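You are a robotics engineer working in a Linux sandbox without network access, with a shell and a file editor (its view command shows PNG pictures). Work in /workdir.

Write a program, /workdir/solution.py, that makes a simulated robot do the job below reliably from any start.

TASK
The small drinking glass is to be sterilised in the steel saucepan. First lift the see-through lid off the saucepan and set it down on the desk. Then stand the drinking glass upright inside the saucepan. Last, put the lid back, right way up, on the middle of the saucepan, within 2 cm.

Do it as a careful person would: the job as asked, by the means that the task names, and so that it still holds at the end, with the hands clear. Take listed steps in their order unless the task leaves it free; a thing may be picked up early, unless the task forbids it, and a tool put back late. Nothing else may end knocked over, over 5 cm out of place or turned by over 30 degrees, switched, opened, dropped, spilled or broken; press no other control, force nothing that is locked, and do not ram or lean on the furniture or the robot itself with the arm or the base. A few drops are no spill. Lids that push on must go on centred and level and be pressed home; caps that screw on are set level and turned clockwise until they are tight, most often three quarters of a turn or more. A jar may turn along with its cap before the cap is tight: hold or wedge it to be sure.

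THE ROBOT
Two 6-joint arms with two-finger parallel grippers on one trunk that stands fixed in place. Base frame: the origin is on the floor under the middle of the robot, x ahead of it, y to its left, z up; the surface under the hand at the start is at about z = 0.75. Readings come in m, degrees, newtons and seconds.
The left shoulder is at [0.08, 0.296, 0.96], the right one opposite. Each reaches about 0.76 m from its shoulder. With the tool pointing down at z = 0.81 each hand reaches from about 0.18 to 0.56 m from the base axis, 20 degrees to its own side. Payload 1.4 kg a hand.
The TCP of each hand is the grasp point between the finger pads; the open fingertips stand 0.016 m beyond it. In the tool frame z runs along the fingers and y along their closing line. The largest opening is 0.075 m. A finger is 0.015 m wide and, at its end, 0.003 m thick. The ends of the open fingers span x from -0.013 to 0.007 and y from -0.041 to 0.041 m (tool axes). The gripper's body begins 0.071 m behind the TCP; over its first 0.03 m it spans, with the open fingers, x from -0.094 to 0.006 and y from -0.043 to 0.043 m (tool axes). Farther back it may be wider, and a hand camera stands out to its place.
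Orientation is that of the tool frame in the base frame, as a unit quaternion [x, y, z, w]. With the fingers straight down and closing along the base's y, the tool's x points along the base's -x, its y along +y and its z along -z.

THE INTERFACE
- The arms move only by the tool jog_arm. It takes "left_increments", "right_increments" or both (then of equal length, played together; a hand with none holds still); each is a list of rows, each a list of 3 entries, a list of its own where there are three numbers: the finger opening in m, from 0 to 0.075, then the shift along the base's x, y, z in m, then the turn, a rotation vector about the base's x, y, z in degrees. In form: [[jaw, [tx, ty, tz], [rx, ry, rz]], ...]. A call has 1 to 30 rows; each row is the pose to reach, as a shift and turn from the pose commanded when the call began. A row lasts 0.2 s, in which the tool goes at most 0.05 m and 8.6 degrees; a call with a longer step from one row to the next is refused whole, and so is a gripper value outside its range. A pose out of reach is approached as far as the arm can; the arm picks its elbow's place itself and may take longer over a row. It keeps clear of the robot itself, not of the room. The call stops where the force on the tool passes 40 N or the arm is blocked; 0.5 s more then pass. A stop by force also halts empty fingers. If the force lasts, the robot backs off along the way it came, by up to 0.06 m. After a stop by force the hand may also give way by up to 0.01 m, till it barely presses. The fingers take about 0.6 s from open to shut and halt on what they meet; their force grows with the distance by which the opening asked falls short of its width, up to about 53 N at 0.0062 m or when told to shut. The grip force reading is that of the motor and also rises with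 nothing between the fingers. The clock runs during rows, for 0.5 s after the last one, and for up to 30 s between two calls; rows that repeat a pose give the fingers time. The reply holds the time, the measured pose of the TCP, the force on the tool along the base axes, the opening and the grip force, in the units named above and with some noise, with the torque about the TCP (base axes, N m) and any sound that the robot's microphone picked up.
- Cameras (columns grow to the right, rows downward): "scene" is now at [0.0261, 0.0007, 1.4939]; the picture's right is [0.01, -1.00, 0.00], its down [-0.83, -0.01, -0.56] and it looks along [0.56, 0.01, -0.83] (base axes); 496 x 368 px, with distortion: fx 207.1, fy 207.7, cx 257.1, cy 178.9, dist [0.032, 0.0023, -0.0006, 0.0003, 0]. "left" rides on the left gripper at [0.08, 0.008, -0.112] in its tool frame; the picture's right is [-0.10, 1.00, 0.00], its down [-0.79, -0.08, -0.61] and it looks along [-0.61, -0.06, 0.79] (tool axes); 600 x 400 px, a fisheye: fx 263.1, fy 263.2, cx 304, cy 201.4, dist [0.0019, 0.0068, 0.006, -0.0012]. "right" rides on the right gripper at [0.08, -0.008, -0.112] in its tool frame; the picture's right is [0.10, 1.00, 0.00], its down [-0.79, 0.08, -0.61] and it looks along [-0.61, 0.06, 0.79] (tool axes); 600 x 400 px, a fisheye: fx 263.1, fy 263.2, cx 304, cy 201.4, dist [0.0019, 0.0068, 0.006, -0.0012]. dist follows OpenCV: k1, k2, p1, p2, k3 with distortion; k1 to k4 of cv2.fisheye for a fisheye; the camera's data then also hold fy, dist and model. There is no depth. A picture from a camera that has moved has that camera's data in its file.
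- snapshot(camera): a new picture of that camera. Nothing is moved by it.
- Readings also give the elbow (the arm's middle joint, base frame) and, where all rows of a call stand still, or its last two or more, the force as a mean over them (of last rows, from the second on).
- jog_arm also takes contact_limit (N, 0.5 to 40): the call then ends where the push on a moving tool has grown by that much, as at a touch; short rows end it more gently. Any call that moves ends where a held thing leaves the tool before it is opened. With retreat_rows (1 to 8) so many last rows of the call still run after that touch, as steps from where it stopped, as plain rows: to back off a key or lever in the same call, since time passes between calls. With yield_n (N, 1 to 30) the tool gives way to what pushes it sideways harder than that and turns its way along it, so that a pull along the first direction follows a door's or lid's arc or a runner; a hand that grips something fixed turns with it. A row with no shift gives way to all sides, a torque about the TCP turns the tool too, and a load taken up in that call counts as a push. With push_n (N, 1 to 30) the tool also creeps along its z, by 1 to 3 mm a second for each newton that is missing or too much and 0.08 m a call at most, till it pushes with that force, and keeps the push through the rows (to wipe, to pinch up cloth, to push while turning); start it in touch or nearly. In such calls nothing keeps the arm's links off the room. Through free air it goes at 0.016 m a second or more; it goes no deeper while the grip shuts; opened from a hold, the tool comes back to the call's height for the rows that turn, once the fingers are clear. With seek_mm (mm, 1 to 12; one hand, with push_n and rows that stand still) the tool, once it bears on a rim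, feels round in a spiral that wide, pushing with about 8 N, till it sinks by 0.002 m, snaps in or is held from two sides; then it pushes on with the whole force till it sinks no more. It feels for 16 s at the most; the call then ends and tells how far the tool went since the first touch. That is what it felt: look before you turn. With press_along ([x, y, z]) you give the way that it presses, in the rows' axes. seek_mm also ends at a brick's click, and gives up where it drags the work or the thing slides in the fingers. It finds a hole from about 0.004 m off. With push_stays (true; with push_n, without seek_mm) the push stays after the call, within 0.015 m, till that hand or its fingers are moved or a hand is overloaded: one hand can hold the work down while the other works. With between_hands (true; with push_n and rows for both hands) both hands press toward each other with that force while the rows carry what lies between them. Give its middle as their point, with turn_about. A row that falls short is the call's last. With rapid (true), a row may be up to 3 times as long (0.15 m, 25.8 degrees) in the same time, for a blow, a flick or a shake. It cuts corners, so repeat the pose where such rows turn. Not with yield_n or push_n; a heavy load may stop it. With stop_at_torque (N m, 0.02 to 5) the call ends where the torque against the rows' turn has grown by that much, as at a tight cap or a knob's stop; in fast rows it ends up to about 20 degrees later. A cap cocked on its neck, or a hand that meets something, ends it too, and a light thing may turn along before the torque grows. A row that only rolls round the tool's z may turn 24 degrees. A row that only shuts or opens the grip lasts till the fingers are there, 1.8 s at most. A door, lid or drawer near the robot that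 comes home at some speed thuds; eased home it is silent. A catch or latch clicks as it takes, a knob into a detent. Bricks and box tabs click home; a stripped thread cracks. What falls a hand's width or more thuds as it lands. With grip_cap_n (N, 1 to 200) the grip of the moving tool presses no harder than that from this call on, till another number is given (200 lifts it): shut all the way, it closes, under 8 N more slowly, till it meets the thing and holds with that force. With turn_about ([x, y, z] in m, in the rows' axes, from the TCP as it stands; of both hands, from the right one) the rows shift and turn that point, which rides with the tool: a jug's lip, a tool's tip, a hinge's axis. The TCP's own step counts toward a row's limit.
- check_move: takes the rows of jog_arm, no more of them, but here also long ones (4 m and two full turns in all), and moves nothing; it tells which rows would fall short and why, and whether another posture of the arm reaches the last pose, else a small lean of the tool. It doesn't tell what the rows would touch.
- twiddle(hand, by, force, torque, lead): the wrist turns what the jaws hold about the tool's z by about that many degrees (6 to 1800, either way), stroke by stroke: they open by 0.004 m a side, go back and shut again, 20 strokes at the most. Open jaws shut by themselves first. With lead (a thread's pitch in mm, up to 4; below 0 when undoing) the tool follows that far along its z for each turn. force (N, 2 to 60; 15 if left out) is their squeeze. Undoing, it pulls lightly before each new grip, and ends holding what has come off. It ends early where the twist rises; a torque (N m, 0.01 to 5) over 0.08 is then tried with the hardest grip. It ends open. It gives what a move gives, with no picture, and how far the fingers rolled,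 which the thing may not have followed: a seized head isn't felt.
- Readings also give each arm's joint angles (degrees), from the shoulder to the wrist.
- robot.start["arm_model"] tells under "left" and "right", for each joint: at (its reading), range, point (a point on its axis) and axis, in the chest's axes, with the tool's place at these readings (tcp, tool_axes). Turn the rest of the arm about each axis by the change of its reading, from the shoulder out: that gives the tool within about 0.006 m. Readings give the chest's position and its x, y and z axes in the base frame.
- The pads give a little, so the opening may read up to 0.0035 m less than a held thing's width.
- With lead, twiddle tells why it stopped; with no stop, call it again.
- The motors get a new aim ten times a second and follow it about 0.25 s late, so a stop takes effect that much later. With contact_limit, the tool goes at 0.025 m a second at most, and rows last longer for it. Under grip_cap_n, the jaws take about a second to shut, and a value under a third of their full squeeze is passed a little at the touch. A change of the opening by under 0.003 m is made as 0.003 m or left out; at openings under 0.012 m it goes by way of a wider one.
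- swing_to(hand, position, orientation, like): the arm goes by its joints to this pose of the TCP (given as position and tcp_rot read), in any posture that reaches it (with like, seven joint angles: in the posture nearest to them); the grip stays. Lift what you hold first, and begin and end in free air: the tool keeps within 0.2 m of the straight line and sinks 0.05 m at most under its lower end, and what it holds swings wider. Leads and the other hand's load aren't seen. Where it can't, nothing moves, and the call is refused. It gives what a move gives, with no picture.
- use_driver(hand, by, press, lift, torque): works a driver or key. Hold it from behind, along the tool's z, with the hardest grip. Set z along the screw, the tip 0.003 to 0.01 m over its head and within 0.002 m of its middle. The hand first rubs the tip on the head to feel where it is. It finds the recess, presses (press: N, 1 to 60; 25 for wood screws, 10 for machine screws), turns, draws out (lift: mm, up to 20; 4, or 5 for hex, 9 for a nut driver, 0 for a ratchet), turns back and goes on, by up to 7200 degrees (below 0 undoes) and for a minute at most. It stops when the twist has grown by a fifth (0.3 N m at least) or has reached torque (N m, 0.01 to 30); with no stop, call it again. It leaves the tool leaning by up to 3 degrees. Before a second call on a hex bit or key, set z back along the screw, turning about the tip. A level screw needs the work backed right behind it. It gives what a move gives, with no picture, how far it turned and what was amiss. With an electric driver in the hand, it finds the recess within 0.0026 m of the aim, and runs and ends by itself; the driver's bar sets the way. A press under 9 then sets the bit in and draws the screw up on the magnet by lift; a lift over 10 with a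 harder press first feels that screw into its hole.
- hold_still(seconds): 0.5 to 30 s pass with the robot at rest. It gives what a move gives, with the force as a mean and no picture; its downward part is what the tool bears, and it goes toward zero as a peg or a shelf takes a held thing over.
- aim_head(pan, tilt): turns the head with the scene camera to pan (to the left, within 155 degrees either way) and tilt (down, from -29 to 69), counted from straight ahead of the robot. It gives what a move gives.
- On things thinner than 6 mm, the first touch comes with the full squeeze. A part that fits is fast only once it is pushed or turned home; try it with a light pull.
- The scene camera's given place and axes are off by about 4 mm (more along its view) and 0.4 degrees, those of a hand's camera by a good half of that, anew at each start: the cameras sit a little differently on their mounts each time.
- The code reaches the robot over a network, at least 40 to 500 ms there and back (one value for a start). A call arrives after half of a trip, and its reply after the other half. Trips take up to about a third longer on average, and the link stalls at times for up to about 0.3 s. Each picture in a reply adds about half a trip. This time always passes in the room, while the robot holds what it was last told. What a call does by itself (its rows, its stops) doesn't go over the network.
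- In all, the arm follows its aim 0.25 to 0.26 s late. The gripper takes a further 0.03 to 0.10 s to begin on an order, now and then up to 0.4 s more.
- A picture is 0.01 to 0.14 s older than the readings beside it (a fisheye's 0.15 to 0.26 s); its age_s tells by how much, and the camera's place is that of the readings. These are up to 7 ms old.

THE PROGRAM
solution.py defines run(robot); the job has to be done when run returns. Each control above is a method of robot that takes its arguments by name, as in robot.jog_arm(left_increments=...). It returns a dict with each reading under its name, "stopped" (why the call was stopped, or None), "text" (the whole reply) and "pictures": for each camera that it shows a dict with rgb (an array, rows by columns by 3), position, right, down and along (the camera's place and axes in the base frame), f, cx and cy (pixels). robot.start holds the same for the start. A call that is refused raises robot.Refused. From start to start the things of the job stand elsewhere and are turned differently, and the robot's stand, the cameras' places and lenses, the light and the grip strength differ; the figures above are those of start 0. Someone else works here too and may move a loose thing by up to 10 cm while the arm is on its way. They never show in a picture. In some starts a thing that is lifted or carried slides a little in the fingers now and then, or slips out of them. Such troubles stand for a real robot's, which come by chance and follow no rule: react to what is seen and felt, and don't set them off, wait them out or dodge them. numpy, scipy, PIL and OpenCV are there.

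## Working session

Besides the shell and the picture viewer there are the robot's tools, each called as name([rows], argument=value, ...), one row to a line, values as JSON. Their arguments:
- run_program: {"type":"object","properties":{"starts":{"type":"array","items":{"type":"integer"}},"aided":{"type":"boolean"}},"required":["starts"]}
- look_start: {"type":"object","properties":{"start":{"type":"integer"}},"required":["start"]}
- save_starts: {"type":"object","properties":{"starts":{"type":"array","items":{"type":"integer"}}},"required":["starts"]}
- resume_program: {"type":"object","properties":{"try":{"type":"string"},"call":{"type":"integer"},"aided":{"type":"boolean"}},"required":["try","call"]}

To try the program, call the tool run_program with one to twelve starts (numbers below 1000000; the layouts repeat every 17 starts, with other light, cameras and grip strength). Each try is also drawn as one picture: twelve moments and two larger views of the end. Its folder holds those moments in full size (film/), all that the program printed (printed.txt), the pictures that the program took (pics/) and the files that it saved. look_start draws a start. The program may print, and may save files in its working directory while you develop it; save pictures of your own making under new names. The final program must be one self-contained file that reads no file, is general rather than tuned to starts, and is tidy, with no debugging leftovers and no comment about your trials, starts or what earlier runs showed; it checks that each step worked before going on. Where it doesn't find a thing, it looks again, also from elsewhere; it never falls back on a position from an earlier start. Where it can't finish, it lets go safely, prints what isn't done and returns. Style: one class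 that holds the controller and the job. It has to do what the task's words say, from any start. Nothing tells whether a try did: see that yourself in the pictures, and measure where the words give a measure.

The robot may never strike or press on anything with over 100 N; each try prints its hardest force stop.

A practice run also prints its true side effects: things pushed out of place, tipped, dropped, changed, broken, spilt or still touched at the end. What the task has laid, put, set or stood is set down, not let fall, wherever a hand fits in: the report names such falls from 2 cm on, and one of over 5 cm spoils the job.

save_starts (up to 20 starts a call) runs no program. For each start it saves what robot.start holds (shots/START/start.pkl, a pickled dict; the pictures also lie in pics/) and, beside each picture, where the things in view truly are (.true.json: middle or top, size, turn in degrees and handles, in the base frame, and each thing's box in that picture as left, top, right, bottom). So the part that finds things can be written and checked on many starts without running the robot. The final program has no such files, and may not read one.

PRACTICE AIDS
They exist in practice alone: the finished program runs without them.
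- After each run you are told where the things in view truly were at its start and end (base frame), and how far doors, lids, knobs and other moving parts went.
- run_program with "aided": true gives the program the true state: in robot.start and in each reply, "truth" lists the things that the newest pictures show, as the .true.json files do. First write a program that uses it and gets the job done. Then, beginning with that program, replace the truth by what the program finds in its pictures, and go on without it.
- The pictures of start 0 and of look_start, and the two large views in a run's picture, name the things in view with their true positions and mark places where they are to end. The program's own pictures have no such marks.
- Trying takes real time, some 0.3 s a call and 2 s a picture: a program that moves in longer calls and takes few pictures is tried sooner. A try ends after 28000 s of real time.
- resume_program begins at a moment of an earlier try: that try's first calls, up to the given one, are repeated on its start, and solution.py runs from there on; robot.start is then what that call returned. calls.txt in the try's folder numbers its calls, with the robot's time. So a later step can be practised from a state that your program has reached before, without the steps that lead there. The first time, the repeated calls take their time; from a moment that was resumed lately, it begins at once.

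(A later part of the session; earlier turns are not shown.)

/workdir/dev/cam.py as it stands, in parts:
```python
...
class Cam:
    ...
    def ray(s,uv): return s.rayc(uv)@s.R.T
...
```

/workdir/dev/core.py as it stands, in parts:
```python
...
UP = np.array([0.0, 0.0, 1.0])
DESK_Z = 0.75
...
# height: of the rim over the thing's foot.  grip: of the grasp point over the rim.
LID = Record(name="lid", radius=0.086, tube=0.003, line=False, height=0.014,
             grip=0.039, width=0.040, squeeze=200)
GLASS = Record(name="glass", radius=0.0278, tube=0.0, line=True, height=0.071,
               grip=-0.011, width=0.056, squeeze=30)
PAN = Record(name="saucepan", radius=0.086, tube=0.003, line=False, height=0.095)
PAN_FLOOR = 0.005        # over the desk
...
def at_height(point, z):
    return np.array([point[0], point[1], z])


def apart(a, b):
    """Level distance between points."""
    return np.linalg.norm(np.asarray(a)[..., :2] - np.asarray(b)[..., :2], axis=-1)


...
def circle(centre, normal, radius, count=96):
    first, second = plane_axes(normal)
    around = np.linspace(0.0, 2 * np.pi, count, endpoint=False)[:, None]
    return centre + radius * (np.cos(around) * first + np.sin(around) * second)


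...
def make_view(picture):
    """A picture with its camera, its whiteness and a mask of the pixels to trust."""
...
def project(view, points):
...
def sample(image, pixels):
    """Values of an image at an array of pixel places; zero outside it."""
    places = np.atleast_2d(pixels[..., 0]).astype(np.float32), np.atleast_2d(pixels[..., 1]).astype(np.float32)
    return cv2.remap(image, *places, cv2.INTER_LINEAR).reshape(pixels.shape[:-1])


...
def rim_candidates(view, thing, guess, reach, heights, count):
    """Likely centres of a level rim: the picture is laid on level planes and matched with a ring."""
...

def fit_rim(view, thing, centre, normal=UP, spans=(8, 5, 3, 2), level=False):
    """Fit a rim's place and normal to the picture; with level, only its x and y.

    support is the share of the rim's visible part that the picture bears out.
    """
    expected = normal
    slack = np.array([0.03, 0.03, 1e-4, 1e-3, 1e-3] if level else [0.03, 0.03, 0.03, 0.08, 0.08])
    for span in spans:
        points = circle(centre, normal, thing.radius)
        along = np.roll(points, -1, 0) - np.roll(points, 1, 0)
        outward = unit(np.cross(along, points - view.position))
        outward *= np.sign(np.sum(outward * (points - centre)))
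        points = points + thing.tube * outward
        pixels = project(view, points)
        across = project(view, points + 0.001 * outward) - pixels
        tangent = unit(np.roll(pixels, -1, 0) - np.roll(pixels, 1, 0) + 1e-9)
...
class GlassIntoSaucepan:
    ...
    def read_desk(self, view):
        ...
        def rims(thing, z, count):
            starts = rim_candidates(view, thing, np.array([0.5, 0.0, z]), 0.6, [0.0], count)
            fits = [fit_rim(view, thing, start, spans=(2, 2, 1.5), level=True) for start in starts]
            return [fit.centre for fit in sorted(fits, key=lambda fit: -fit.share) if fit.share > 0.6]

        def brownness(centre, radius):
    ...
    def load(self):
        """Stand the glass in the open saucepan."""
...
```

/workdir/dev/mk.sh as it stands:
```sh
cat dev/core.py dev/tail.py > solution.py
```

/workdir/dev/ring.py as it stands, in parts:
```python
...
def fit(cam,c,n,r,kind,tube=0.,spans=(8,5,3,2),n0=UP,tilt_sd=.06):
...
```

```bash
cd /workdir; cat dev/kin.py; cat dev/show.py; cat dev/cam.py; cat dev/mont.py
```

```text
import numpy as np, pickle
from scipy.spatial.transform import Rotation as Rot
class Arm:
    def __init__(s, m, chest):
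        idx=[0,1,3,4,5,6]
        s.at=np.array(m['at'])[idx]; s.rng=np.array(m['range'])[idx]
        s.pt=np.array(m['point'])[idx]+chest; s.ax=np.array(m['axis'])[idx]
        s.ax/=np.linalg.norm(s.ax,axis=1)[:,None]
        s.tcp=np.array(m['tcp'])+chest; s.R=np.array(m['tool_axes']).T
    def fk(s,q):
        R=np.eye(3);t=np.zeros(3);P=[];A=[]
        for i in range(6):
            P.append(R@s.pt[i]+t);A.append(R@s.ax[i])
            Ri=Rot.from_rotvec(s.ax[i]*np.radians(q[i]-s.at[i])).as_matrix()
            t=t+R@(s.pt[i]-Ri@s.pt[i]);R=R@Ri
        return R@s.tcp+t,R@s.R,np.array(P),np.array(A)
    def ik(s,p,R,q0=None):
        q=np.array(s.at if q0 is None else q0,float)
        for it in range(100):
            pp,RR,P,A=s.fk(q)
            e=np.r_[p-pp,0.2*Rot.from_matrix(R@RR.T).as_rotvec()]
            if np.linalg.norm(e)<1e-4:break
            J=np.vstack([np.cross(A,pp-P).T,0.2*A.T])
            d=J.T@np.linalg.solve(J@J.T+1e-4*np.eye(6),e)
            d=np.degrees(d);d*=min(1,15/np.abs(d).max())
            q=np.clip(q+d,s.rng[:,0],s.rng[:,1])
        return q,np.linalg.norm(e)
def tool(az,lean,roll=0):
    R0=np.diag([-1.,1,-1])
    return Rot.from_euler('z',az,degrees=True).as_matrix()@Rot.from_euler('y',-lean,degrees=True).as_matrix()@R0@Rot.from_euler('z',roll,degrees=True).as_matrix()
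if __name__=='__main__':
    s=pickle.load(open('shots/0/start.pkl','rb'))
    np.set_printoptions(precision=3,suppress=True)
    a=Arm(s['arm_model']['left'],np.array(s['chest position']))
    print(a.fk([0,0,90,88,90,0]))
    for z in (0.78,0.82,0.888,0.95,1.0,1.05,1.1):
        row=[]
        for lean in (0,10,20,30,40,50,60,70):
            ok=[r for r in np.arange(0.1,0.8,0.01) if a.ik(np.array([0.06+r,0.3,z]),tool(0,lean),[0,30,70,60,90,0])[1]<1e-3]
            row.append(f'{lean}:{min(ok):.2f}-{max(ok):.2f}' if ok else f'{lean}:-')
        print(z,row)
    import json
    for i in range(17):
        t=json.load(open(f'shots/{i}/pics/000_scene.true.json'))['things']
        l=[x for x in t if x['name']=='saucepan lid'][0]['centre'];g=[x for x in t if x['name']=='small glass'][0]['centre']
        f=lambda p,y:round(float(np.hypot(p[0]-.06,p[1]-y)),3)
        print(i,'pan L/R',f(l,.3),f(l,-.3),'glass L/R',f(g,.3),f(g,-.3))
import sys,pickle,cv2,numpy as np
log=pickle.load(open(sys.argv[1]+'/log.pkl','rb'))
sel=sys.argv[2:]
if sel:
    idx=[]
    for s in sel:
        if s.replace('-','').isdigit():
            a=s.split('-');idx+=range(int(a[0]),int(a[-1])+1)
        else: idx+=[i for i,e in enumerate(log) if e['tag']==s]
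else: idx=range(len(log))
ims=[]
for i in idx:
    if i>=len(log):continue
    e=log[i];im=e['pic']['rgb'][:,:,::-1]
    im=cv2.resize(im[60:280,80:410],(600,400),interpolation=cv2.INTER_CUBIC) if e['cam']=='scene' else cv2.resize(im[:280,90:510],(600,400),interpolation=cv2.INTER_CUBIC)
    im=(255*(im/255.)**.7).astype(np.uint8);cv2.putText(im,f"{i} {e['tag']} {e['cam']}",(5,390),0,.6,(0,255,255),1);ims.append(im)
while len(ims)%3:ims.append(ims[0]*0)
cv2.imwrite('dev/a.png',np.vstack([np.hstack(ims[i:i+3]) for i in range(0,len(ims),3)]))
import numpy as np, cv2, json
class Cam:
    def __init__(s,p):
        s.p=np.array(p['position'],float); R=np.array([p['right'],p['down'],p['along']],float).T
        u,_,v=np.linalg.svd(R); s.R=u@v
        s.f=np.array([p['f'],p.get('fy',p['f'])]); s.c=np.array([p['cx'],p['cy']]); s.d=np.array(p['dist'],float); s.fish=p['model']=='fisheye'
        s.rgb=p.get('rgb')
    def pc(s,X):
        X=np.asarray(X,float)
        if s.fish:
            r=np.hypot(X[...,0],X[...,1])+1e-12; t=np.arctan2(r,X[...,2]); k=s.d; t2=t*t
            td=t*(1+t2*(k[0]+t2*(k[1]+t2*(k[2]+t2*k[3]))))
            return X[...,:2]*(td/r)[...,None]*s.f+s.c
        x=X[...,0]/X[...,2];y=X[...,1]/X[...,2];r2=x*x+y*y;k=s.d
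        g=1+r2*(k[0]+r2*(k[1]+r2*k[4]))
        return np.stack([x*g+2*k[2]*x*y+k[3]*(r2+2*x*x),y*g+k[2]*(r2+2*y*y)+2*k[3]*x*y],-1)*s.f+s.c
    def proj(s,X): return s.pc((np.asarray(X,float)-s.p)@s.R)
    def rayc(s,uv):
        m=(np.asarray(uv,float)-s.c)/s.f
        if s.fish:
            td=np.linalg.norm(m,axis=-1)+1e-12;t=td.copy();k=s.d
            for _ in range(10):
                t2=t*t;t=td/(1+t2*(k[0]+t2*(k[1]+t2*(k[2]+t2*k[3]))))
            return np.concatenate([m*(np.sin(t)/td)[...,None],np.cos(t)[...,None]],-1)
        x=m.copy()
        for _ in range(20):
            x=x+(m-(s.pc(np.concatenate([x,np.ones_like(x[...,:1])],-1))-s.c)/s.f)*0.9
        v=np.concatenate([x,np.ones_like(x[...,:1])],-1);return v/np.linalg.norm(v,axis=-1,keepdims=True)
    def ray(s,uv): return s.rayc(uv)@s.R.T
    def onz(s,uv,z):
        r=s.ray(uv);return s.p+r*((z-s.p[2])/r[...,2])[...,None]
def load(f):
    p=json.load(open(f.replace('.png','.json')));p['rgb']=cv2.imread(f)[:,:,::-1].copy();return Cam(p)
def circ(c,r,n=72):
    a=np.linspace(0,2*np.pi,n,endpoint=False);return np.array(c)+r*np.stack([np.cos(a),np.sin(a),0*a],1)
import sys,cv2,numpy as np
out=sys.argv[1];cols=int(sys.argv[2]);fs=sys.argv[3:]
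ims=[]
for f in fs:
    im=cv2.imread(f); 
    if im.shape[:2]!=(400,600):
        c=np.zeros((400,600,3),np.uint8); s=min(600/im.shape[1],400/im.shape[0]); im=cv2.resize(im,None,fx=s,fy=s); c[:im.shape[0],:im.shape[1]]=im[:400,:600]; im=c
    im=(255*(im/255.)**0.7).astype(np.uint8)
    cv2.putText(im,f[-28:],(5,15),0,0.5,(0,255,255),1); ims.append(im)
while len(ims)%cols: ims.append(ims[0]*0)
cv2.imwrite(out,np.vstack([np.hstack(ims[i:i+cols]) for i in range(0,len(ims),cols)]))
```

```bash
cd /workdir; cat > dev/t6.py <<'E'
import sys,pickle,time,glob;sys.path.insert(0,'dev')
from core import *
np.set_printoptions(precision=3,suppress=True,linewidth=200)
d=sorted(glob.glob('runs/005*'))[0]
e=pickle.load(open(d+'/log.pkl','rb'))[0]
print(e['truth']['saucepan lid'], {k:v for k,v in e['pic'].items() if k!='rgb'})
v=make_view(e['pic'])
for thing,z in ((PAN,DESK_Z+PAN.height),(GLASS,DESK_Z+GLASS.height)):
    st=rim_candidates(v,thing,np.array([.5,0,z]),.6,[0.],6)
    for s in st:
        f=fit_rim(v,thing,s,spans=(2,2,1.5),level=True)
        print(s,f.centre,f.share,f.support,np.median(sample(v.brown, project(v, circle(f.centre, UP, .045)))))
E
python3 dev/t6.py
```

```text
{'name': 'saucepan lid', 'centre': [0.572, 0.131, 0.865], 'size': [0.18, 0.18, 0.058], 'yaw': 38.0, 'tilt': 0, 'foot_top_z': [0.836, 0.895], 'handles': [[0.572, 0.131, 0.888]]} {'position': array([ 0.027, -0.   ,  1.494]), 'right': array([-0.001, -1.   ,  0.   ]), 'down': array([-0.82 ,  0.001, -0.572]), 'along': array([ 0.572, -0.001, -0.82 ]), 'f': 185.7, 'cx': 257.1, 'cy': 178.9, 'fy': 186.2, 'dist': array([ 0.032,  0.002, -0.001,  0.   ,  0.   ]), 'model': 'radial', 'age_s': 0.048}
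[0.581 0.138 0.845] [0.577 0.143 0.845] 0.5208333333333334 0.5208333333333334 0.015746351
[ 0.878 -0.09   0.845] [ 0.89  -0.093  0.845] 0.5208333333333334 0.5208333333333334 0.012368308
[ 0.89  -0.096  0.845] [ 0.89  -0.093  0.845] 0.4895833333333333 0.4895833333333333 0.012388408
[0.107 0.444 0.845] [0.109 0.446 0.845] 0.28125 0.28125 0.0040713837
[ 0.881 -0.078  0.845] [ 0.888 -0.089  0.845] 0.4583333333333333 0.4583333333333333 0.013174835
[ 0.899 -0.105  0.845] [ 0.892 -0.095  0.845] 0.5104166666666666 0.5104166666666666 0.011957681
[0.319 0.009 0.821] [0.318 0.009 0.821] 1.0 1.0 0.37563765
[ 0.293 -0.531  0.821] [ 0.291 -0.524  0.821] 0.4270833333333333 0.4270833333333333 -0.003958
[ 0.079 -0.389  0.821] [ 0.08  -0.391  0.821] 0.3229166666666667 0.3229166666666667 0.026189426
[0.644 0.501 0.821] [0.645 0.507 0.821] 0.65625 0.65625 -0.23262209
[ 0.102 -0.402  0.821] [ 0.102 -0.403  0.821] 0.3958333333333333 0.3958333333333333 0.024567906
[ 0.363 -0.509  0.821] [ 0.363 -0.506  0.821] 0.5104166666666666 0.5104166666666666 0.013751395
```

```bash
cd /workdir; cat > dev/t6.py <<'E'
import sys,pickle,time,glob;sys.path.insert(0,'dev')
from core import *
np.set_printoptions(precision=3,suppress=True,linewidth=200)
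ims=[]
for d in sorted(glob.glob('runs/005*'))[:6]:
    e=pickle.load(open(d+'/log.pkl','rb'))[0]
    v=make_view(e['pic'])
    st=rim_candidates(v,PAN,np.array([.5,0,.845]),.6,[0.],6)
    f=fit_rim(v,PAN,st[0],spans=(2,2,1.5),level=True)
    c=project(v,f.centre).round().astype(int)
    S=8
    im=e['pic']['rgb'][c[1]-35:c[1]+40,c[0]-40:c[0]+40,::-1]
    im=cv2.resize((255*(im/255.)**.7).astype(np.uint8),None,fx=S,fy=S,interpolation=cv2.INTER_CUBIC)
    for p in project(v,circle(f.centre,UP,.089,48)):
        cv2.circle(im,tuple((((p-c+[40,35])+.5)*S).astype(int).tolist()),1,(0,255,0),-1)
    cv2.putText(im,f'{f.share:.2f}',(5,20),0,.7,(0,255,255),2)
    ims.append(im)
cv2.imwrite('dev/a.png',np.vstack([np.hstack(ims[:3]),np.hstack(ims[3:])]))
E
python3 dev/t6.py
```

```text
(no output)
```

View /workdir/dev/a.png

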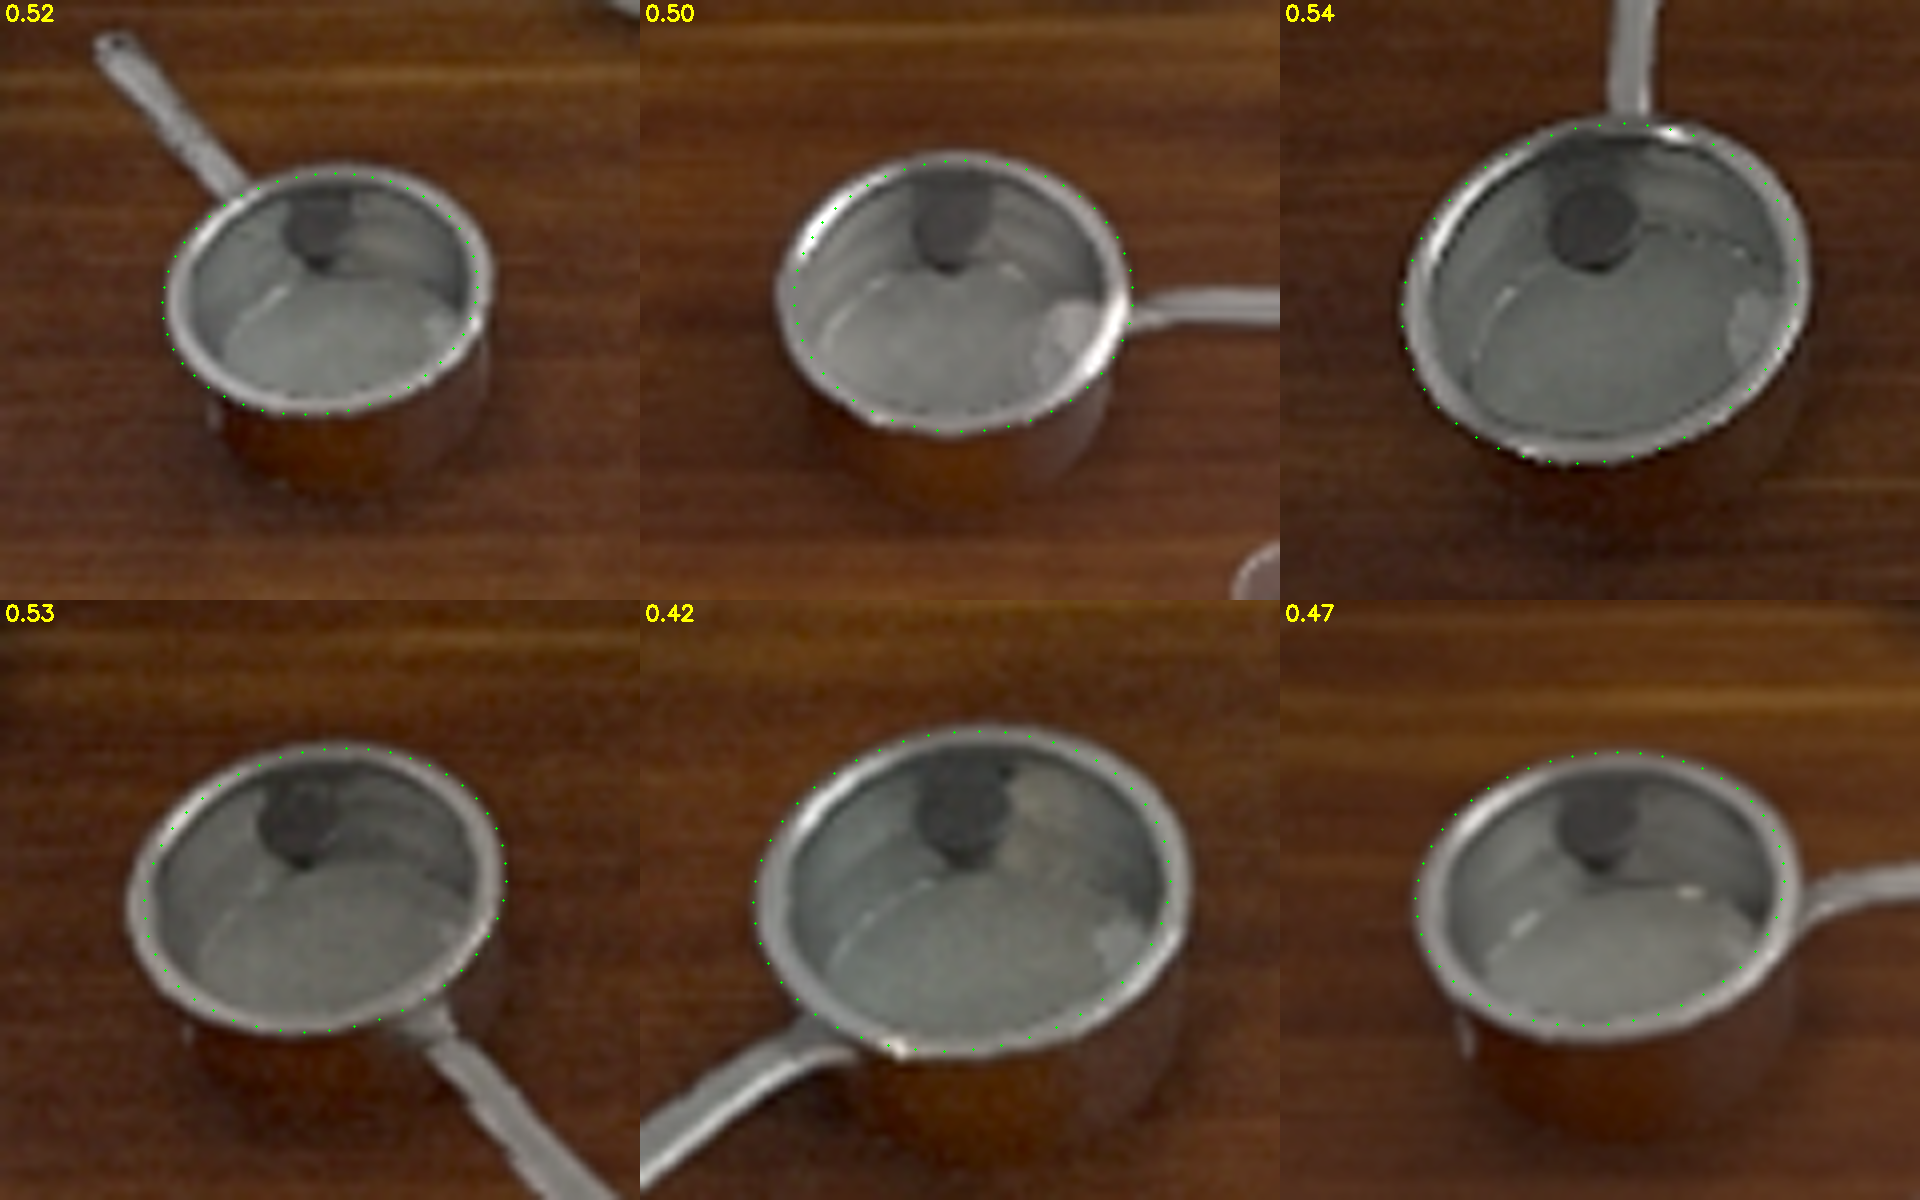

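```bash
cd /workdir; cat > dev/t7.py <<'E'
import sys,pickle,time,glob;sys.path.insert(0,'dev')
from core import *
np.set_printoptions(precision=4,suppress=True,linewidth=200)
def setw(v,pic,pw):
    w=cv2.GaussianBlur(np.asarray(pic['rgb'],np.float32).min(2),(0,0),.7)+15
    v.white=np.log(w) if pw==0 else ((w/70)**pw/pw).astype(np.float32)
for pw in (0,.5,1):
    res=[]
    for d in sorted(glob.glob('runs/005*')+glob.glob('runs/006*')):
        e=pickle.load(open(d+'/log.pkl','rb'))[0]
        v=make_view(e['pic']);setw(v,e['pic'],pw)
        c=at_height(e['truth']['saucepan lid']['centre'],.85)
        st=rim_candidates(v,PAN,c,.05,[0.],1)[0]
        rs=np.arange(.083,.093,.001)
        sh=[fit_rim(v,Record(radius=r,tube=.003,line=False),st,spans=(2,2,1.5),level=True) for r in rs]
        f=fit_rim(v,Record(radius=.086,tube=.003,line=False),st,spans=(3,2,2,1.5,1.5))
        res.append([f.centre[2],f.share,np.degrees(np.arccos(f.normal[2]))]+[s.share for s in sh])
    res=np.array(res);print(pw,res.mean(0).round(3),res.std(0)[:3])
print('hand')
log=pickle.load(open('runs/004_start0/log.pkl','rb'))
for i,e in enumerate(log):
    print(i,e['tag'],e['cam'],e['st'][e['cam']+'_position'] if e['cam']!='scene' else '')
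E
python3 dev/t7.py
```

```text
0 [0.871 0.993 0.579 0.463 0.515 0.583 0.674 0.842 0.966 0.987 0.963 0.855 0.727] [0.0064 0.011  0.3398]
0.5 [0.866 0.995 0.572 0.508 0.555 0.649 0.812 0.964 0.993 0.974 0.888 0.747 0.61 ] [0.0061 0.0108 0.3165]
1 [0.862 0.995 0.608 0.537 0.605 0.747 0.922 0.995 0.989 0.939 0.796 0.644 0.534] [0.0058 0.0108 0.3191]
hand
0 first scene 
1 lid_far left [0.5424, 0.1425, 0.9701]
2 lid_near left [0.5507, 0.1386, 0.9277]
3 lid_at left [0.5681, 0.1344, 0.8852]
4 lid_shut left [0.5694, 0.1347, 0.8859]
5 lid_lifted left [0.5544, 0.1408, 0.8982]
6 lid_over_desk left [0.3722, 0.4002, 0.829]
7 lid_on_desk left [0.3781, 0.3994, 0.7983]
8 lid_left left [0.3782, 0.3998, 0.8786]
9 second scene 
10 glass_far left [0.2948, 0.0308, 0.8887]
11 glass_near left [0.3035, 0.0238, 0.8492]
12 glass_at left [0.3135, 0.0137, 0.8092]
13 glass_shut left [0.3156, 0.0121, 0.8099]
14 glass_lifted left [0.3069, 0.0229, 0.842]
15 glass_over_pan left [0.5021, 0.1533, 0.9346]
16 glass_in_pan left [0.563, 0.139, 0.846]
17 glass_down left [0.5773, 0.1324, 0.8125]
18 glass_left left [0.5371, 0.1449, 0.9149]
19 third scene 
20 lid2_far left [0.3536, 0.3952, 0.8818]
21 lid2_near left [0.3615, 0.3952, 0.8364]
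22 lid2_at left [0.3838, 0.4355, 0.8032]
23 lid2_shut left [0.3852, 0.4364, 0.8035]
24 lid2_lifted left [0.3748, 0.4336, 0.8396]
25 lid_before_pan left [0.4581, 0.17, 0.9475]
26 lid_over_pan left [0.5591, 0.1381, 0.9157]
27 lid_just_over left [0.5561, 0.1399, 0.932]
28 lid_down left [0.5534, 0.1409, 0.8981]
29 lid_back left [0.5174, 0.1526, 0.9664]
30 last scene 
```

```bash
cd /workdir; python3 - <<'E'
s=open('dev/core.py').read()
s=s.replace('''def fit_rim(view, thing, centre, normal=UP, spans=(8, 5, 3, 2), level=False):
    """Fit a rim's place and normal to the picture; with level, only its x and y.
''','''def fit_rim(view, thing, centre, normal=UP, spans=(8, 5, 3, 2), tilt=0.08):
    """Fit a rim's place and normal to the picture; tilt is how far the normal may well be off.
''')
s=s.replace('''    slack = np.array([0.03, 0.03, 1e-4, 1e-3, 1e-3] if level else [0.03, 0.03, 0.03, 0.08, 0.08])
''','''    slack = np.array([0.03, 0.03, 0.03, tilt, tilt])
''')
s=s.replace('''            fits = [fit_rim(view, thing, start, spans=(2, 2, 1.5), level=True) for start in starts]
            return [fit.centre for fit in sorted(fits, key=lambda fit: -fit.share) if fit.share > 0.6]
''','''            fits = [fit_rim(view, thing, start, spans=(3, 2, 2, 1.5), tilt=0.01) for start in starts]
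            rays = [fit.centre - view.position for fit in sorted(fits, key=lambda fit: -fit.share)
                    if fit.share > 0.7 and abs(fit.centre[2] - z - 0.015) < 0.04]
            return [view.position + ray * (z - view.position[2]) / ray[2] for ray in rays]
''')
s=s.replace('LID = Record(name="lid", radius=0.086','LID = Record(name="lid", radius=0.087').replace('PAN = Record(name="saucepan", radius=0.086','PAN = Record(name="saucepan", radius=0.087')
open('dev/core.py','w').write(s)
E
python3 dev/t5.py
```

```text
0 True pan err [8. 6.] glass [4. 3.] handle 36.0 38.0 lid on pan True 0.7
     lay the lid  [('l', 30, 0, [0.58, 0.14], 0.2), ('l', 30, 0, [0.4, 0.29], 0.4)]
     put the glas [('l', 20, 0, [0.32, 0.01], 0.0), ('l', 20, 0, [0.58, 0.14], 0.5)]
     put the lid  [('l', 30, 0, [0.4, 0.29], 0.2), ('l', 30, 0, [0.58, 0.14], 0.2)]
     time 3.5
1 True pan err [ 8. -2.] glass [ 6. -4.] handle -92.0 -92.0 lid on pan True 0.6
     lay the lid  [('l', 25, 0, [0.52, 0.02], 0.0), ('l', 25, 0, [0.38, 0.22], 0.3)]
     put the glas [('l', 20, 0, [0.35, -0.14], 0.0), ('l', 20, 0, [0.52, 0.02], 0.4)]
     put the lid  [('l', 25, 0, [0.38, 0.22], 0.0), ('l', 25, 0, [0.52, 0.02], 0.0)]
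     time 3.3
2 True pan err [7. 5.] glass [7. 3.] handle -0.0 3.0 lid on pan True 0.7
     lay the lid  [('l', 20, 0, [0.42, 0.15], 0.0), ('l', 20, 0, [0.42, 0.41], 0.3)]
     put the glas [('l', 20, 0, [0.41, -0.08], 0.0), ('l', 20, 0, [0.42, 0.15], 0.4)]
     put the lid  [('l', 20, 0, [0.42, 0.41], 0.0), ('l', 20, 0, [0.42, 0.15], 0.0)]
     time 3.3
3 True pan err [8. 1.] glass [ 2. -2.] handle -144.0 -142.0 lid on pan True 0.6
     lay the lid  [('l', 20, 0, [0.54, 0.17], 0.0), ('l', 20, 0, [0.4, 0.36], 0.2)]
     put the glas [('l', 20, 0, [0.27, -0.18], 0.0), ('l', 20, 0, [0.54, 0.17], 0.4)]
     put the lid  [('l', 20, 0, [0.4, 0.36], 0.0), ('l', 20, 0, [0.54, 0.17], 0.0)]
     time 3.2
4 True pan err [ 8. 12.] glass [3. 7.] handle 134.0 136.0 lid on pan True 0.7
     lay the lid  [('l', 25, 0, [0.57, 0.12], 0.0), ('l', 25, 0, [0.49, 0.47], 1.1)]
     put the glas [('l', 20, 0, [0.28, -0.07], 0.0), ('l', 20, 0, [0.57, 0.12], 0.4)]
     put the lid  [('l', 25, 0, [0.49, 0.47], 0.0), ('l', 25, 0, [0.57, 0.12], 0.0)]
     time 3.3
5 True pan err [11.  6.] glass [6. 3.] handle -84.0 -84.0 lid on pan True 0.6
     lay the lid  [('l', 35, 0, [0.62, 0.14], 0.4), ('l', 35, 0, [0.4, 0.24], 0.7)]
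     put the glas [('l', 30, 0, [0.43, -0.02], 0.2), ('l', 30, 0, [0.63, 0.14], 1.0)]
     put the lid  [('l', 35, 0, [0.4, 0.24], 0.4), ('l', 35, 0, [0.62, 0.14], 0.4)]
     time 3.2
6 False pan err [-9. -3.] glass None handle -0.0 1.0 lid on pan True 0.7
     lay the lid  [('l', 20, 0, [0.54, 0.16], 0.0), ('l', 20, 0, [0.42, 0.36], 0.3)]Traceback (most recent call last):
  File "/workdir/dev/t5.py", line 15, in <module>
    try:f()
        ~^^
  File "/workdir/dev/core.py", line 648, in load
    take, put = self.choose([(self.glass_stance(hand, lean), self.pan_stance(hand, lean))
                              ~~~~~~~~~~~~~~~~~^^^^^^^^^^^^
  File "/workdir/dev/core.py", line 423, in glass_stance
    ways = (HOVER, (0.0, 0.04), (0.045, TRAVEL_Z - self.glass[2] - GLASS.grip))
                                                   ~~~~~~~~~~^^^
TypeError: 'NoneType' object is not subscriptable
```

```bash
cd /workdir; cat > dev/t7.py <<'E'
import sys,pickle,time,glob;sys.path.insert(0,'dev')
from core import *
np.set_printoptions(precision=3,suppress=True,linewidth=200)
def br(v,c,r): return np.median(sample(v.brown, project(v, circle(c, UP, r))))
for d in sorted(glob.glob('runs/005*')+glob.glob('runs/006*')):
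    e=pickle.load(open(d+'/log.pkl','rb'))[0]
    v=make_view(e['pic']);out=[]
    for thing,z,name,n in ((GLASS,.821,'small glass',16),(PAN,.845,'saucepan lid',6)):
        t=e['truth'][name]['centre']
        st=rim_candidates(v,thing,np.array([.5,0,z]),.6,[0.],n)
        fs=[fit_rim(v,thing,s,spans=(3,2,2,1.5),tilt=.01) for s in st]
        good=[(i,f) for i,f in enumerate(fs) if apart(st[i],t)<.02]
        bad=[(round(f.share,2),round(f.centre[2],2),round(float(br(v,st[i],.04)),2)) for i,f in enumerate(fs) if apart(st[i],t)>.03 and (br(v,st[i],.04)>.11)==(thing is GLASS)]
        out.append(f"{[(i,round(f.share,2),round(f.centre[2],3),round(float(br(v,st[i],.04)),2)) for i,f in good][:1]} bad {max(bad,default=None)}".replace('np.float64',''))
    print(d[-7:],*out)
E
python3 dev/t7.py
```

```text
start17 [(0, (1.0), (0.818), 0.35)] bad None [(0, (1.0), (0.875), 0.02)] bad ((0.54), (0.86), 0.01)
start18 [(0, (1.0), (0.821), 0.34)] bad None [(0, (1.0), (0.872), 0.02)] bad ((0.49), (0.83), 0.02)
start19 [(0, (0.89), (0.812), 0.35)] bad None [(0, (0.97), (0.861), 0.01)] bad ((0.48), (0.84), 0.0)
start20 [(0, (1.0), (0.818), 0.35)] bad None [(0, (1.0), (0.869), 0.04)] bad ((0.5), (0.84), 0.03)
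start21 [(0, (1.0), (0.829), 0.4)] bad None [(0, (1.0), (0.872), 0.02)] bad ((0.48), (0.86), 0.02)
start22 [(0, (0.99), (0.819), 0.37)] bad ((0.32), (0.8), 0.39) [(0, (0.99), (0.875), 0.03)] bad ((0.55), (0.86), 0.03)
start23 [(0, (0.88), (0.794), 0.36)] bad None [(0, (0.97), (0.847), 0.01)] bad ((0.56), (0.84), 0.01)
start24 [(0, (1.0), (0.823), 0.36)] bad None [(0, (1.0), (0.863), 0.01)] bad ((0.46), (0.82), 0.01)
start25 [(0, (1.0), (0.816), 0.34)] bad ((0.43), (0.79), 0.34) [(0, (1.0), (0.862), 0.0)] bad ((0.52), (0.85), -0.01)
start26 [(0, (1.0), (0.823), 0.36)] bad ((0.49), (0.8), 0.32) [(0, (1.0), (0.868), 0.02)] bad ((0.52), (0.84), 0.03)
start27 [(0, (1.0), (0.818), 0.35)] bad ((0.52), (0.79), 0.4) [(0, (1.0), (0.864), 0.02)] bad ((0.54), (0.84), 0.02)
start28 [(0, (1.0), (0.821), 0.38)] bad ((0.35), (0.8), 0.39) [(0, (1.0), (0.865), 0.04)] bad ((0.46), (0.84), 0.03)
_start1 [(0, (1.0), (0.816), 0.36)] bad None [(0, (0.99), (0.868), 0.01)] bad ((0.48), (0.83), -0.0)
start11 [(0, (0.95), (0.825), 0.35)] bad ((0.43), (0.83), 0.35) [(0, (1.0), (0.875), 0.02)] bad ((0.55), (0.82), 0.01)
start12 [(0, (0.95), (0.823), 0.38)] bad ((0.46), (0.84), 0.39) [(0, (0.98), (0.862), 0.01)] bad ((0.45), (0.85), -0.0)
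start15 [(0, (0.96), (0.818), 0.37)] bad ((0.4), (0.82), 0.36) [(0, (1.0), (0.86), 0.05)] bad ((0.45), (0.82), 0.04)
start16 [(0, (1.0), (0.803), 0.31)] bad ((0.39), (0.84), 0.38) [(0, (1.0), (0.863), 0.02)] bad ((0.52), (0.83), 0.01)
start29 [(0, (0.94), (0.825), 0.31)] bad None [(0, (0.98), (0.866), 0.01)] bad ((0.96), (0.87), 0.01)
start30 [(0, (1.0), (0.812), 0.43)] bad None [(0, (0.97), (0.85), 0.02)] bad ((0.47), (0.85), 0.0)
start31 [(0, (0.92), (0.813), 0.34)] bad ((0.34), (0.79), 0.35) [(0, (1.0), (0.862), 0.02)] bad ((0.54), (0.86), 0.02)
start32 [(0, (0.99), (0.818), 0.32)] bad ((0.34), (0.83), 0.31) [(0, (1.0), (0.86), -0.0)] bad ((0.48), (0.83), -0.0)
start33 [(0, (1.0), (0.829), 0.3)] bad ((0.41), (0.83), 0.42) [(0, (1.0), (0.873), 0.05)] bad ((0.53), (0.85), 0.04)
_start5 [(0, (0.88), (0.797), 0.37)] bad ((0.4), (0.79), 0.38) [(0, (1.0), (0.861), 0.04)] bad ((0.55), (0.84), 0.03)
_start8 [(0, (1.0), (0.794), 0.33)] bad ((0.38), (0.81), 0.32) [(0, (1.0), (0.857), 0.01)] bad ((0.54), (0.85), 0.01)
```

```bash
cd /workdir; sed -i 's/abs(fit.centre\[2\] - z - 0.015) < 0.04/abs(fit.centre[2] - z) < 0.055/' dev/core.py; python3 dev/t5.py | tail -n +31
```

```text
6 True pan err [-9. -3.] glass [-6.  1.] handle -0.0 1.0 lid on pan True 0.7
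     lay the lid  [('l', 20, 0, [0.54, 0.16], 0.0), ('l', 20, 0, [0.42, 0.36], 0.3)]
     put the glas [('l', 20, 0, [0.38, -0.08], 0.0), ('l', 20, 0, [0.54, 0.16], 0.4)]
     put the lid  [('l', 20, 0, [0.42, 0.36], 0.0), ('l', 20, 0, [0.54, 0.16], 0.0)]
     time 3.5
7 True pan err [8. 4.] glass [6. 2.] handle 108.0 111.0 lid on pan True 0.7
     lay the lid  [('r', 20, 0, [0.42, 0.07], 0.0), ('r', 20, 0, [0.34, -0.34], 0.9)]
     put the glas [('l', 20, 0, [0.29, -0.12], 0.0), ('l', 20, 0, [0.42, 0.07], 0.4)]
     put the lid  [('r', 20, 0, [0.34, -0.34], 0.0), ('r', 20, 0, [0.42, 0.07], 0.0)]
     time 3.4
8 True pan err [ 5. -0.] glass [ 6. -4.] handle 94.0 96.0 lid on pan True 0.7
     lay the lid  [('l', 20, 0, [0.54, 0.19], 0.0), ('l', 20, 0, [0.37, 0.36], 0.3)]
     put the glas [('l', 35, 0, [0.51, -0.12], 0.4), ('l', 35, 0, [0.55, 0.19], 1.8)]
     put the lid  [('l', 20, 0, [0.37, 0.36], 0.0), ('l', 20, 0, [0.54, 0.19], 0.0)]
     time 3.5
9 True pan err [-3.  4.] glass [-3.  2.] handle -90.0 -90.0 lid on pan True 0.7
     lay the lid  [('l', 20, 0, [0.48, 0.01], 0.0), ('l', 20, 0, [0.4, 0.23], 0.2)]
     put the glas [('r', 20, 0, [0.3, -0.1], 0.0), ('r', 20, 0, [0.48, 0.01], 0.4)]
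     put the lid  [('l', 20, 0, [0.4, 0.23], 0.0), ('l', 20, 0, [0.48, 0.01], 0.0)]
     time 3.4
10 True pan err [5. 2.] glass [3. 4.] handle 100.0 103.0 lid on pan True 0.7
     lay the lid  [('r', 35, 0, [0.61, -0.08], 0.6), ('r', 35, 0, [0.4, -0.34], 0.8)]
     put the glas [('r', 30, 0, [0.33, -0.09], 0.2), ('r', 30, 0, [0.61, -0.08], 1.9)]
     put the lid  [('r', 35, 0, [0.4, -0.34], 0.4), ('r', 35, 0, [0.61, -0.08], 0.6)]
     time 3.6
11 True pan err [13.  2.] glass [8. 1.] handle 136.0 137.0 lid on pan True 0.7
     lay the lid  [('l', 60, 15, [0.68, 0.02], 3.8), ('l', 60, 0, [0.43, 0.35], 4.7)]
     put the glas [('l', 50, 0, [0.37, -0.16], 2.0), ('l', 50, 0, [0.68, 0.02], 11.0)]
     put the lid  [('l', 60, 0, [0.43, 0.35], 4.2), ('l', 60, 15, [0.68, 0.02], 3.8)]
     time 3.6
12 True pan err [ 14. -11.] glass [ 11. -11.] handle 78.0 80.0 lid on pan True 0.7
     lay the lid  [('r', 35, 0, [0.6, -0.07], 0.4), ('r', 35, 0, [0.38, 0.05], 1.5)]
     put the glas [('r', 30, 0, [0.43, -0.18], 0.2), ('r', 30, 0, [0.6, -0.07], 1.9)]
     put the lid  [('r', 35, 0, [0.38, 0.05], 0.4), ('r', 35, 0, [0.6, -0.07], 0.4)]
     time 3.6
13 True pan err [-11.  -2.] glass [-8. -1.] handle -96.0 -95.0 lid on pan True 0.7
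     lay the lid  [('l', 35, 0, [0.6, 0.1], 0.4), ('l', 35, 0, [0.42, 0.26], 0.7)]
     put the glas [('l', 25, 0, [0.38, -0.01], 0.0), ('l', 25, 0, [0.6, 0.1], 1.0)]
     put the lid  [('l', 35, 0, [0.42, 0.26], 0.4), ('l', 35, 0, [0.6, 0.1], 0.4)]
     time 3.4
14 True pan err [12.  7.] glass [9. 3.] handle -42.0 -40.0 lid on pan True 0.6
     lay the lid  [('l', 20, 0, [0.53, 0.22], 0.0), ('l', 20, 0, [0.4, 0.41], 0.3)]
     put the glas [('l', 30, 0, [0.41, -0.17], 0.2), ('l', 30, 0, [0.54, 0.22], 1.0)]
     put the lid  [('l', 20, 0, [0.4, 0.41], 0.0), ('l', 20, 0, [0.53, 0.22], 0.0)]
     time 3.1
15 True pan err [11.  1.] glass [ 9. -1.] handle 152.0 154.0 lid on pan True 0.6
     lay the lid  [('l', 20, 0, [0.51, 0.11], 0.0), ('l', 20, 0, [0.42, 0.38], 0.3)]
     put the glas [('r', 35, 0, [0.45, -0.17], 0.4), ('r', 35, 0, [0.52, 0.12], 1.8)]
     put the lid  [('l', 20, 0, [0.42, 0.38], 0.0), ('l', 20, 0, [0.51, 0.11], 0.0)]
     time 3.0
16 True pan err [10.  0.] glass [10. -4.] handle -174.0 -172.0 lid on pan True 0.6
     lay the lid  [('l', 25, 0, [0.51, 0.04], 0.0), ('l', 25, 0, [0.38, 0.24], 0.3)]
     put the glas [('r', 25, 0, [0.46, -0.27], 0.0), ('r', 25, 0, [0.52, 0.05], 0.7)]
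     put the lid  [('l', 25, 0, [0.38, 0.24], 0.0), ('l', 25, 0, [0.51, 0.04], 0.0)]
     time 3.2
```

```bash
cd /workdir; sh dev/mk.sh; python3 -c "import ast;ast.parse(open('solution.py').read())"
```

```text
(no output)
```

run_program(starts=[0], aided=true)

```text
start 0: the program ran to its end; ended at 198 s after 119 calls; force stops 0; side effects: none; picture: runs/008_start0/film.png
truly, at the start (base frame, m): saucepan lid middle [0.572, 0.131, 0.865], turned 38.0 degrees; repair desk top [0.672, 0.1, 0.75], turned -90.0 degrees; small glass middle [0.314, 0.006, 0.786], turned -21.0 degrees; saucepan top [0.572, 0.131, 0.755], turned 38.0 degrees; saucepan middle [0.638, 0.182, 0.799], turned 38.0 degrees
truly, at the end (base frame, m): saucepan lid middle [0.567, 0.132, 0.869], turned 76.0 degrees; repair desk top [0.672, 0.1, 0.75], turned -90.0 degrees; small glass middle [0.581, 0.126, 0.791], turned -8.0 degrees; saucepan top [0.572, 0.131, 0.755], turned 38.0 degrees; saucepan middle [0.638, 0.182, 0.799], turned 38.0 degrees
truly, parts that move: lid latch turns from 0 (shut) to 60 (open) degrees: -0 at the start, -0 to -0 on the way, -0 at the end; cook lever slides from 0 (shut) to 12 (open) mm: -0 at the start, -0 to -0 on the way, -0 at the end; power bank button slides from 0 (shut) to 1 (open) mm: -0 at the start, -0 to -0 on the way, -0 at the end
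.0001 -0.0005] share 0.61 sup 0.86
    find saucepan [0.5779 0.1345 0.8405] d=[1.5 1.3 0.4] n=[-0.0013 -0.0019] share 0.41 sup 1.00
   jog#102 t=170.6 l at [0.5781 0.1352 0.9236] lead [-6.9 -0.2 -7.5] [0.5 2.  0.2] F [2.4, -2.2, -1.0] w 0.0393
   jog#103 t=172.0 l at [0.5803 0.1343 0.913 ] lead [-5.  -0.6 -7.2] [0.5 1.8 0.1] F [1.3, 0.1, -2.3] w 0.0393
   jog#104 t=173.0 l at [0.5778 0.1351 0.8983] lead [ -6.2   0.  -19. ] [0.8 3.1 0.2] F [9.9, -3.6, -3.9] w 0.0393
   jog#105 t=174.5 l at [0.584  0.1328 0.9268] lead [-0.6 -1.9  1.4] [-0.3  0.1  0.1] F [-5.2, 2.1, -0.8] w 0.0393
   jog#106 t=176.1 l at [0.5739 0.1354 0.8974] lead [ -6.6  -0.6 -14.7] [0.4 2.5 0.1] F [-2.9, 1.3, -2.9] w 0.0393
   jog#107 t=177.6 l at [0.5791 0.1345 0.9144] lead [-4.9 -0.9 -6.5] [-0.   1.6  0.1] F [-4.2, 1.2, -2.5] w 0.0392
   jog#108 t=179.0 l at [0.5773 0.1357 0.8983] lead [ -6.3   0.3 -11.6] [ 0.4  2.1 -0.2] F [-12.1, 3.9, -5.1] w 0.0392
   jog#109 t=180.0 l at [0.58   0.1345 0.9018] lead [ -4.6  -0.  -11. ] [ 0.5  2.3 -0.3] F [5.0, -2.0, -1.2] w 0.0392
   jog#110 t=181.5 l at [0.5776 0.1353 0.8932] lead [ -7.    0.8 -11.6] [ 0.6  2.4 -0.3] F [-13.7, 4.3, -6.0] w 0.0392
   jog#111 t=182.7 l at [0.5791 0.1347 0.8933] lead [-5.5  0.2 -5.5] [ 0.3  1.6 -0.4] F [-1.5, 0.6, -1.9] w 0.0392
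   jog#112 t=185.0 l at [0.58   0.1337 0.8888] lead [ 1.4 -0.9  7.7] [-0.2 -0.8 -0.3] F [11.6, -4.0, 5.2] w 0.0392
  fingers#113 0.075 0.075 0.1 [0.5793 0.1331 0.8847]
  !! 114 None ["left hand out of reach, approached as far as the arm can: row 8 (row 8: the arm can't take that pose from this posture; short by 0.006 m and 0.0 degrees)"]
   jog#114 t=189.3 l at [0.5759 0.1337 0.9363] lead [2.6 0.2 1.6] [-0.5 -1.5 -0.1] F [-4.5, 2.9, 0.8] w 0.075
   jog#115 t=191.3 l at [0.5372 0.1359 0.9627] lead [ -2.2   0.2 -17. ] [ 0.4  2.3 -0.3] F [2.3, -0.4, -1.1] w 0.075
  LOOK 22 #116 cover/sight left [('n lid', [0.567, 0.132, 0.869], 3), ('glass', [0.581, 0.126, 0.791], 0), ('cepan', [0.638, 0.182, 0.799], 0)]
    find lid [0.57   0.1346 0.8503] d=[-7.7  0.2  4.9] n=[ 0.0344 -0.0158] share 0.96 sup 0.96
   jog#117 t=196.3 l at [0.2876 0.3804 1.092 ] lead [-2.3  0.5 -8. ] [-0.1  1.3  0.2] F [1.7, 0.4, 1.5] w 0.075
  LOOK 23 #119 survey scene [('n lid', [0.567, 0.132, 0.869], 3), ('glass', [0.581, 0.126, 0.791], 0), ('cepan', [0.638, 0.182, 0.799], 0)]
  desk True pan [0.5624 0.1325 0.845 ] handle 34.0 lid [0.5624 0.1325 0.85  ] glass None
Done: the glass stands in the saucepan and the lid is back on.
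END
```

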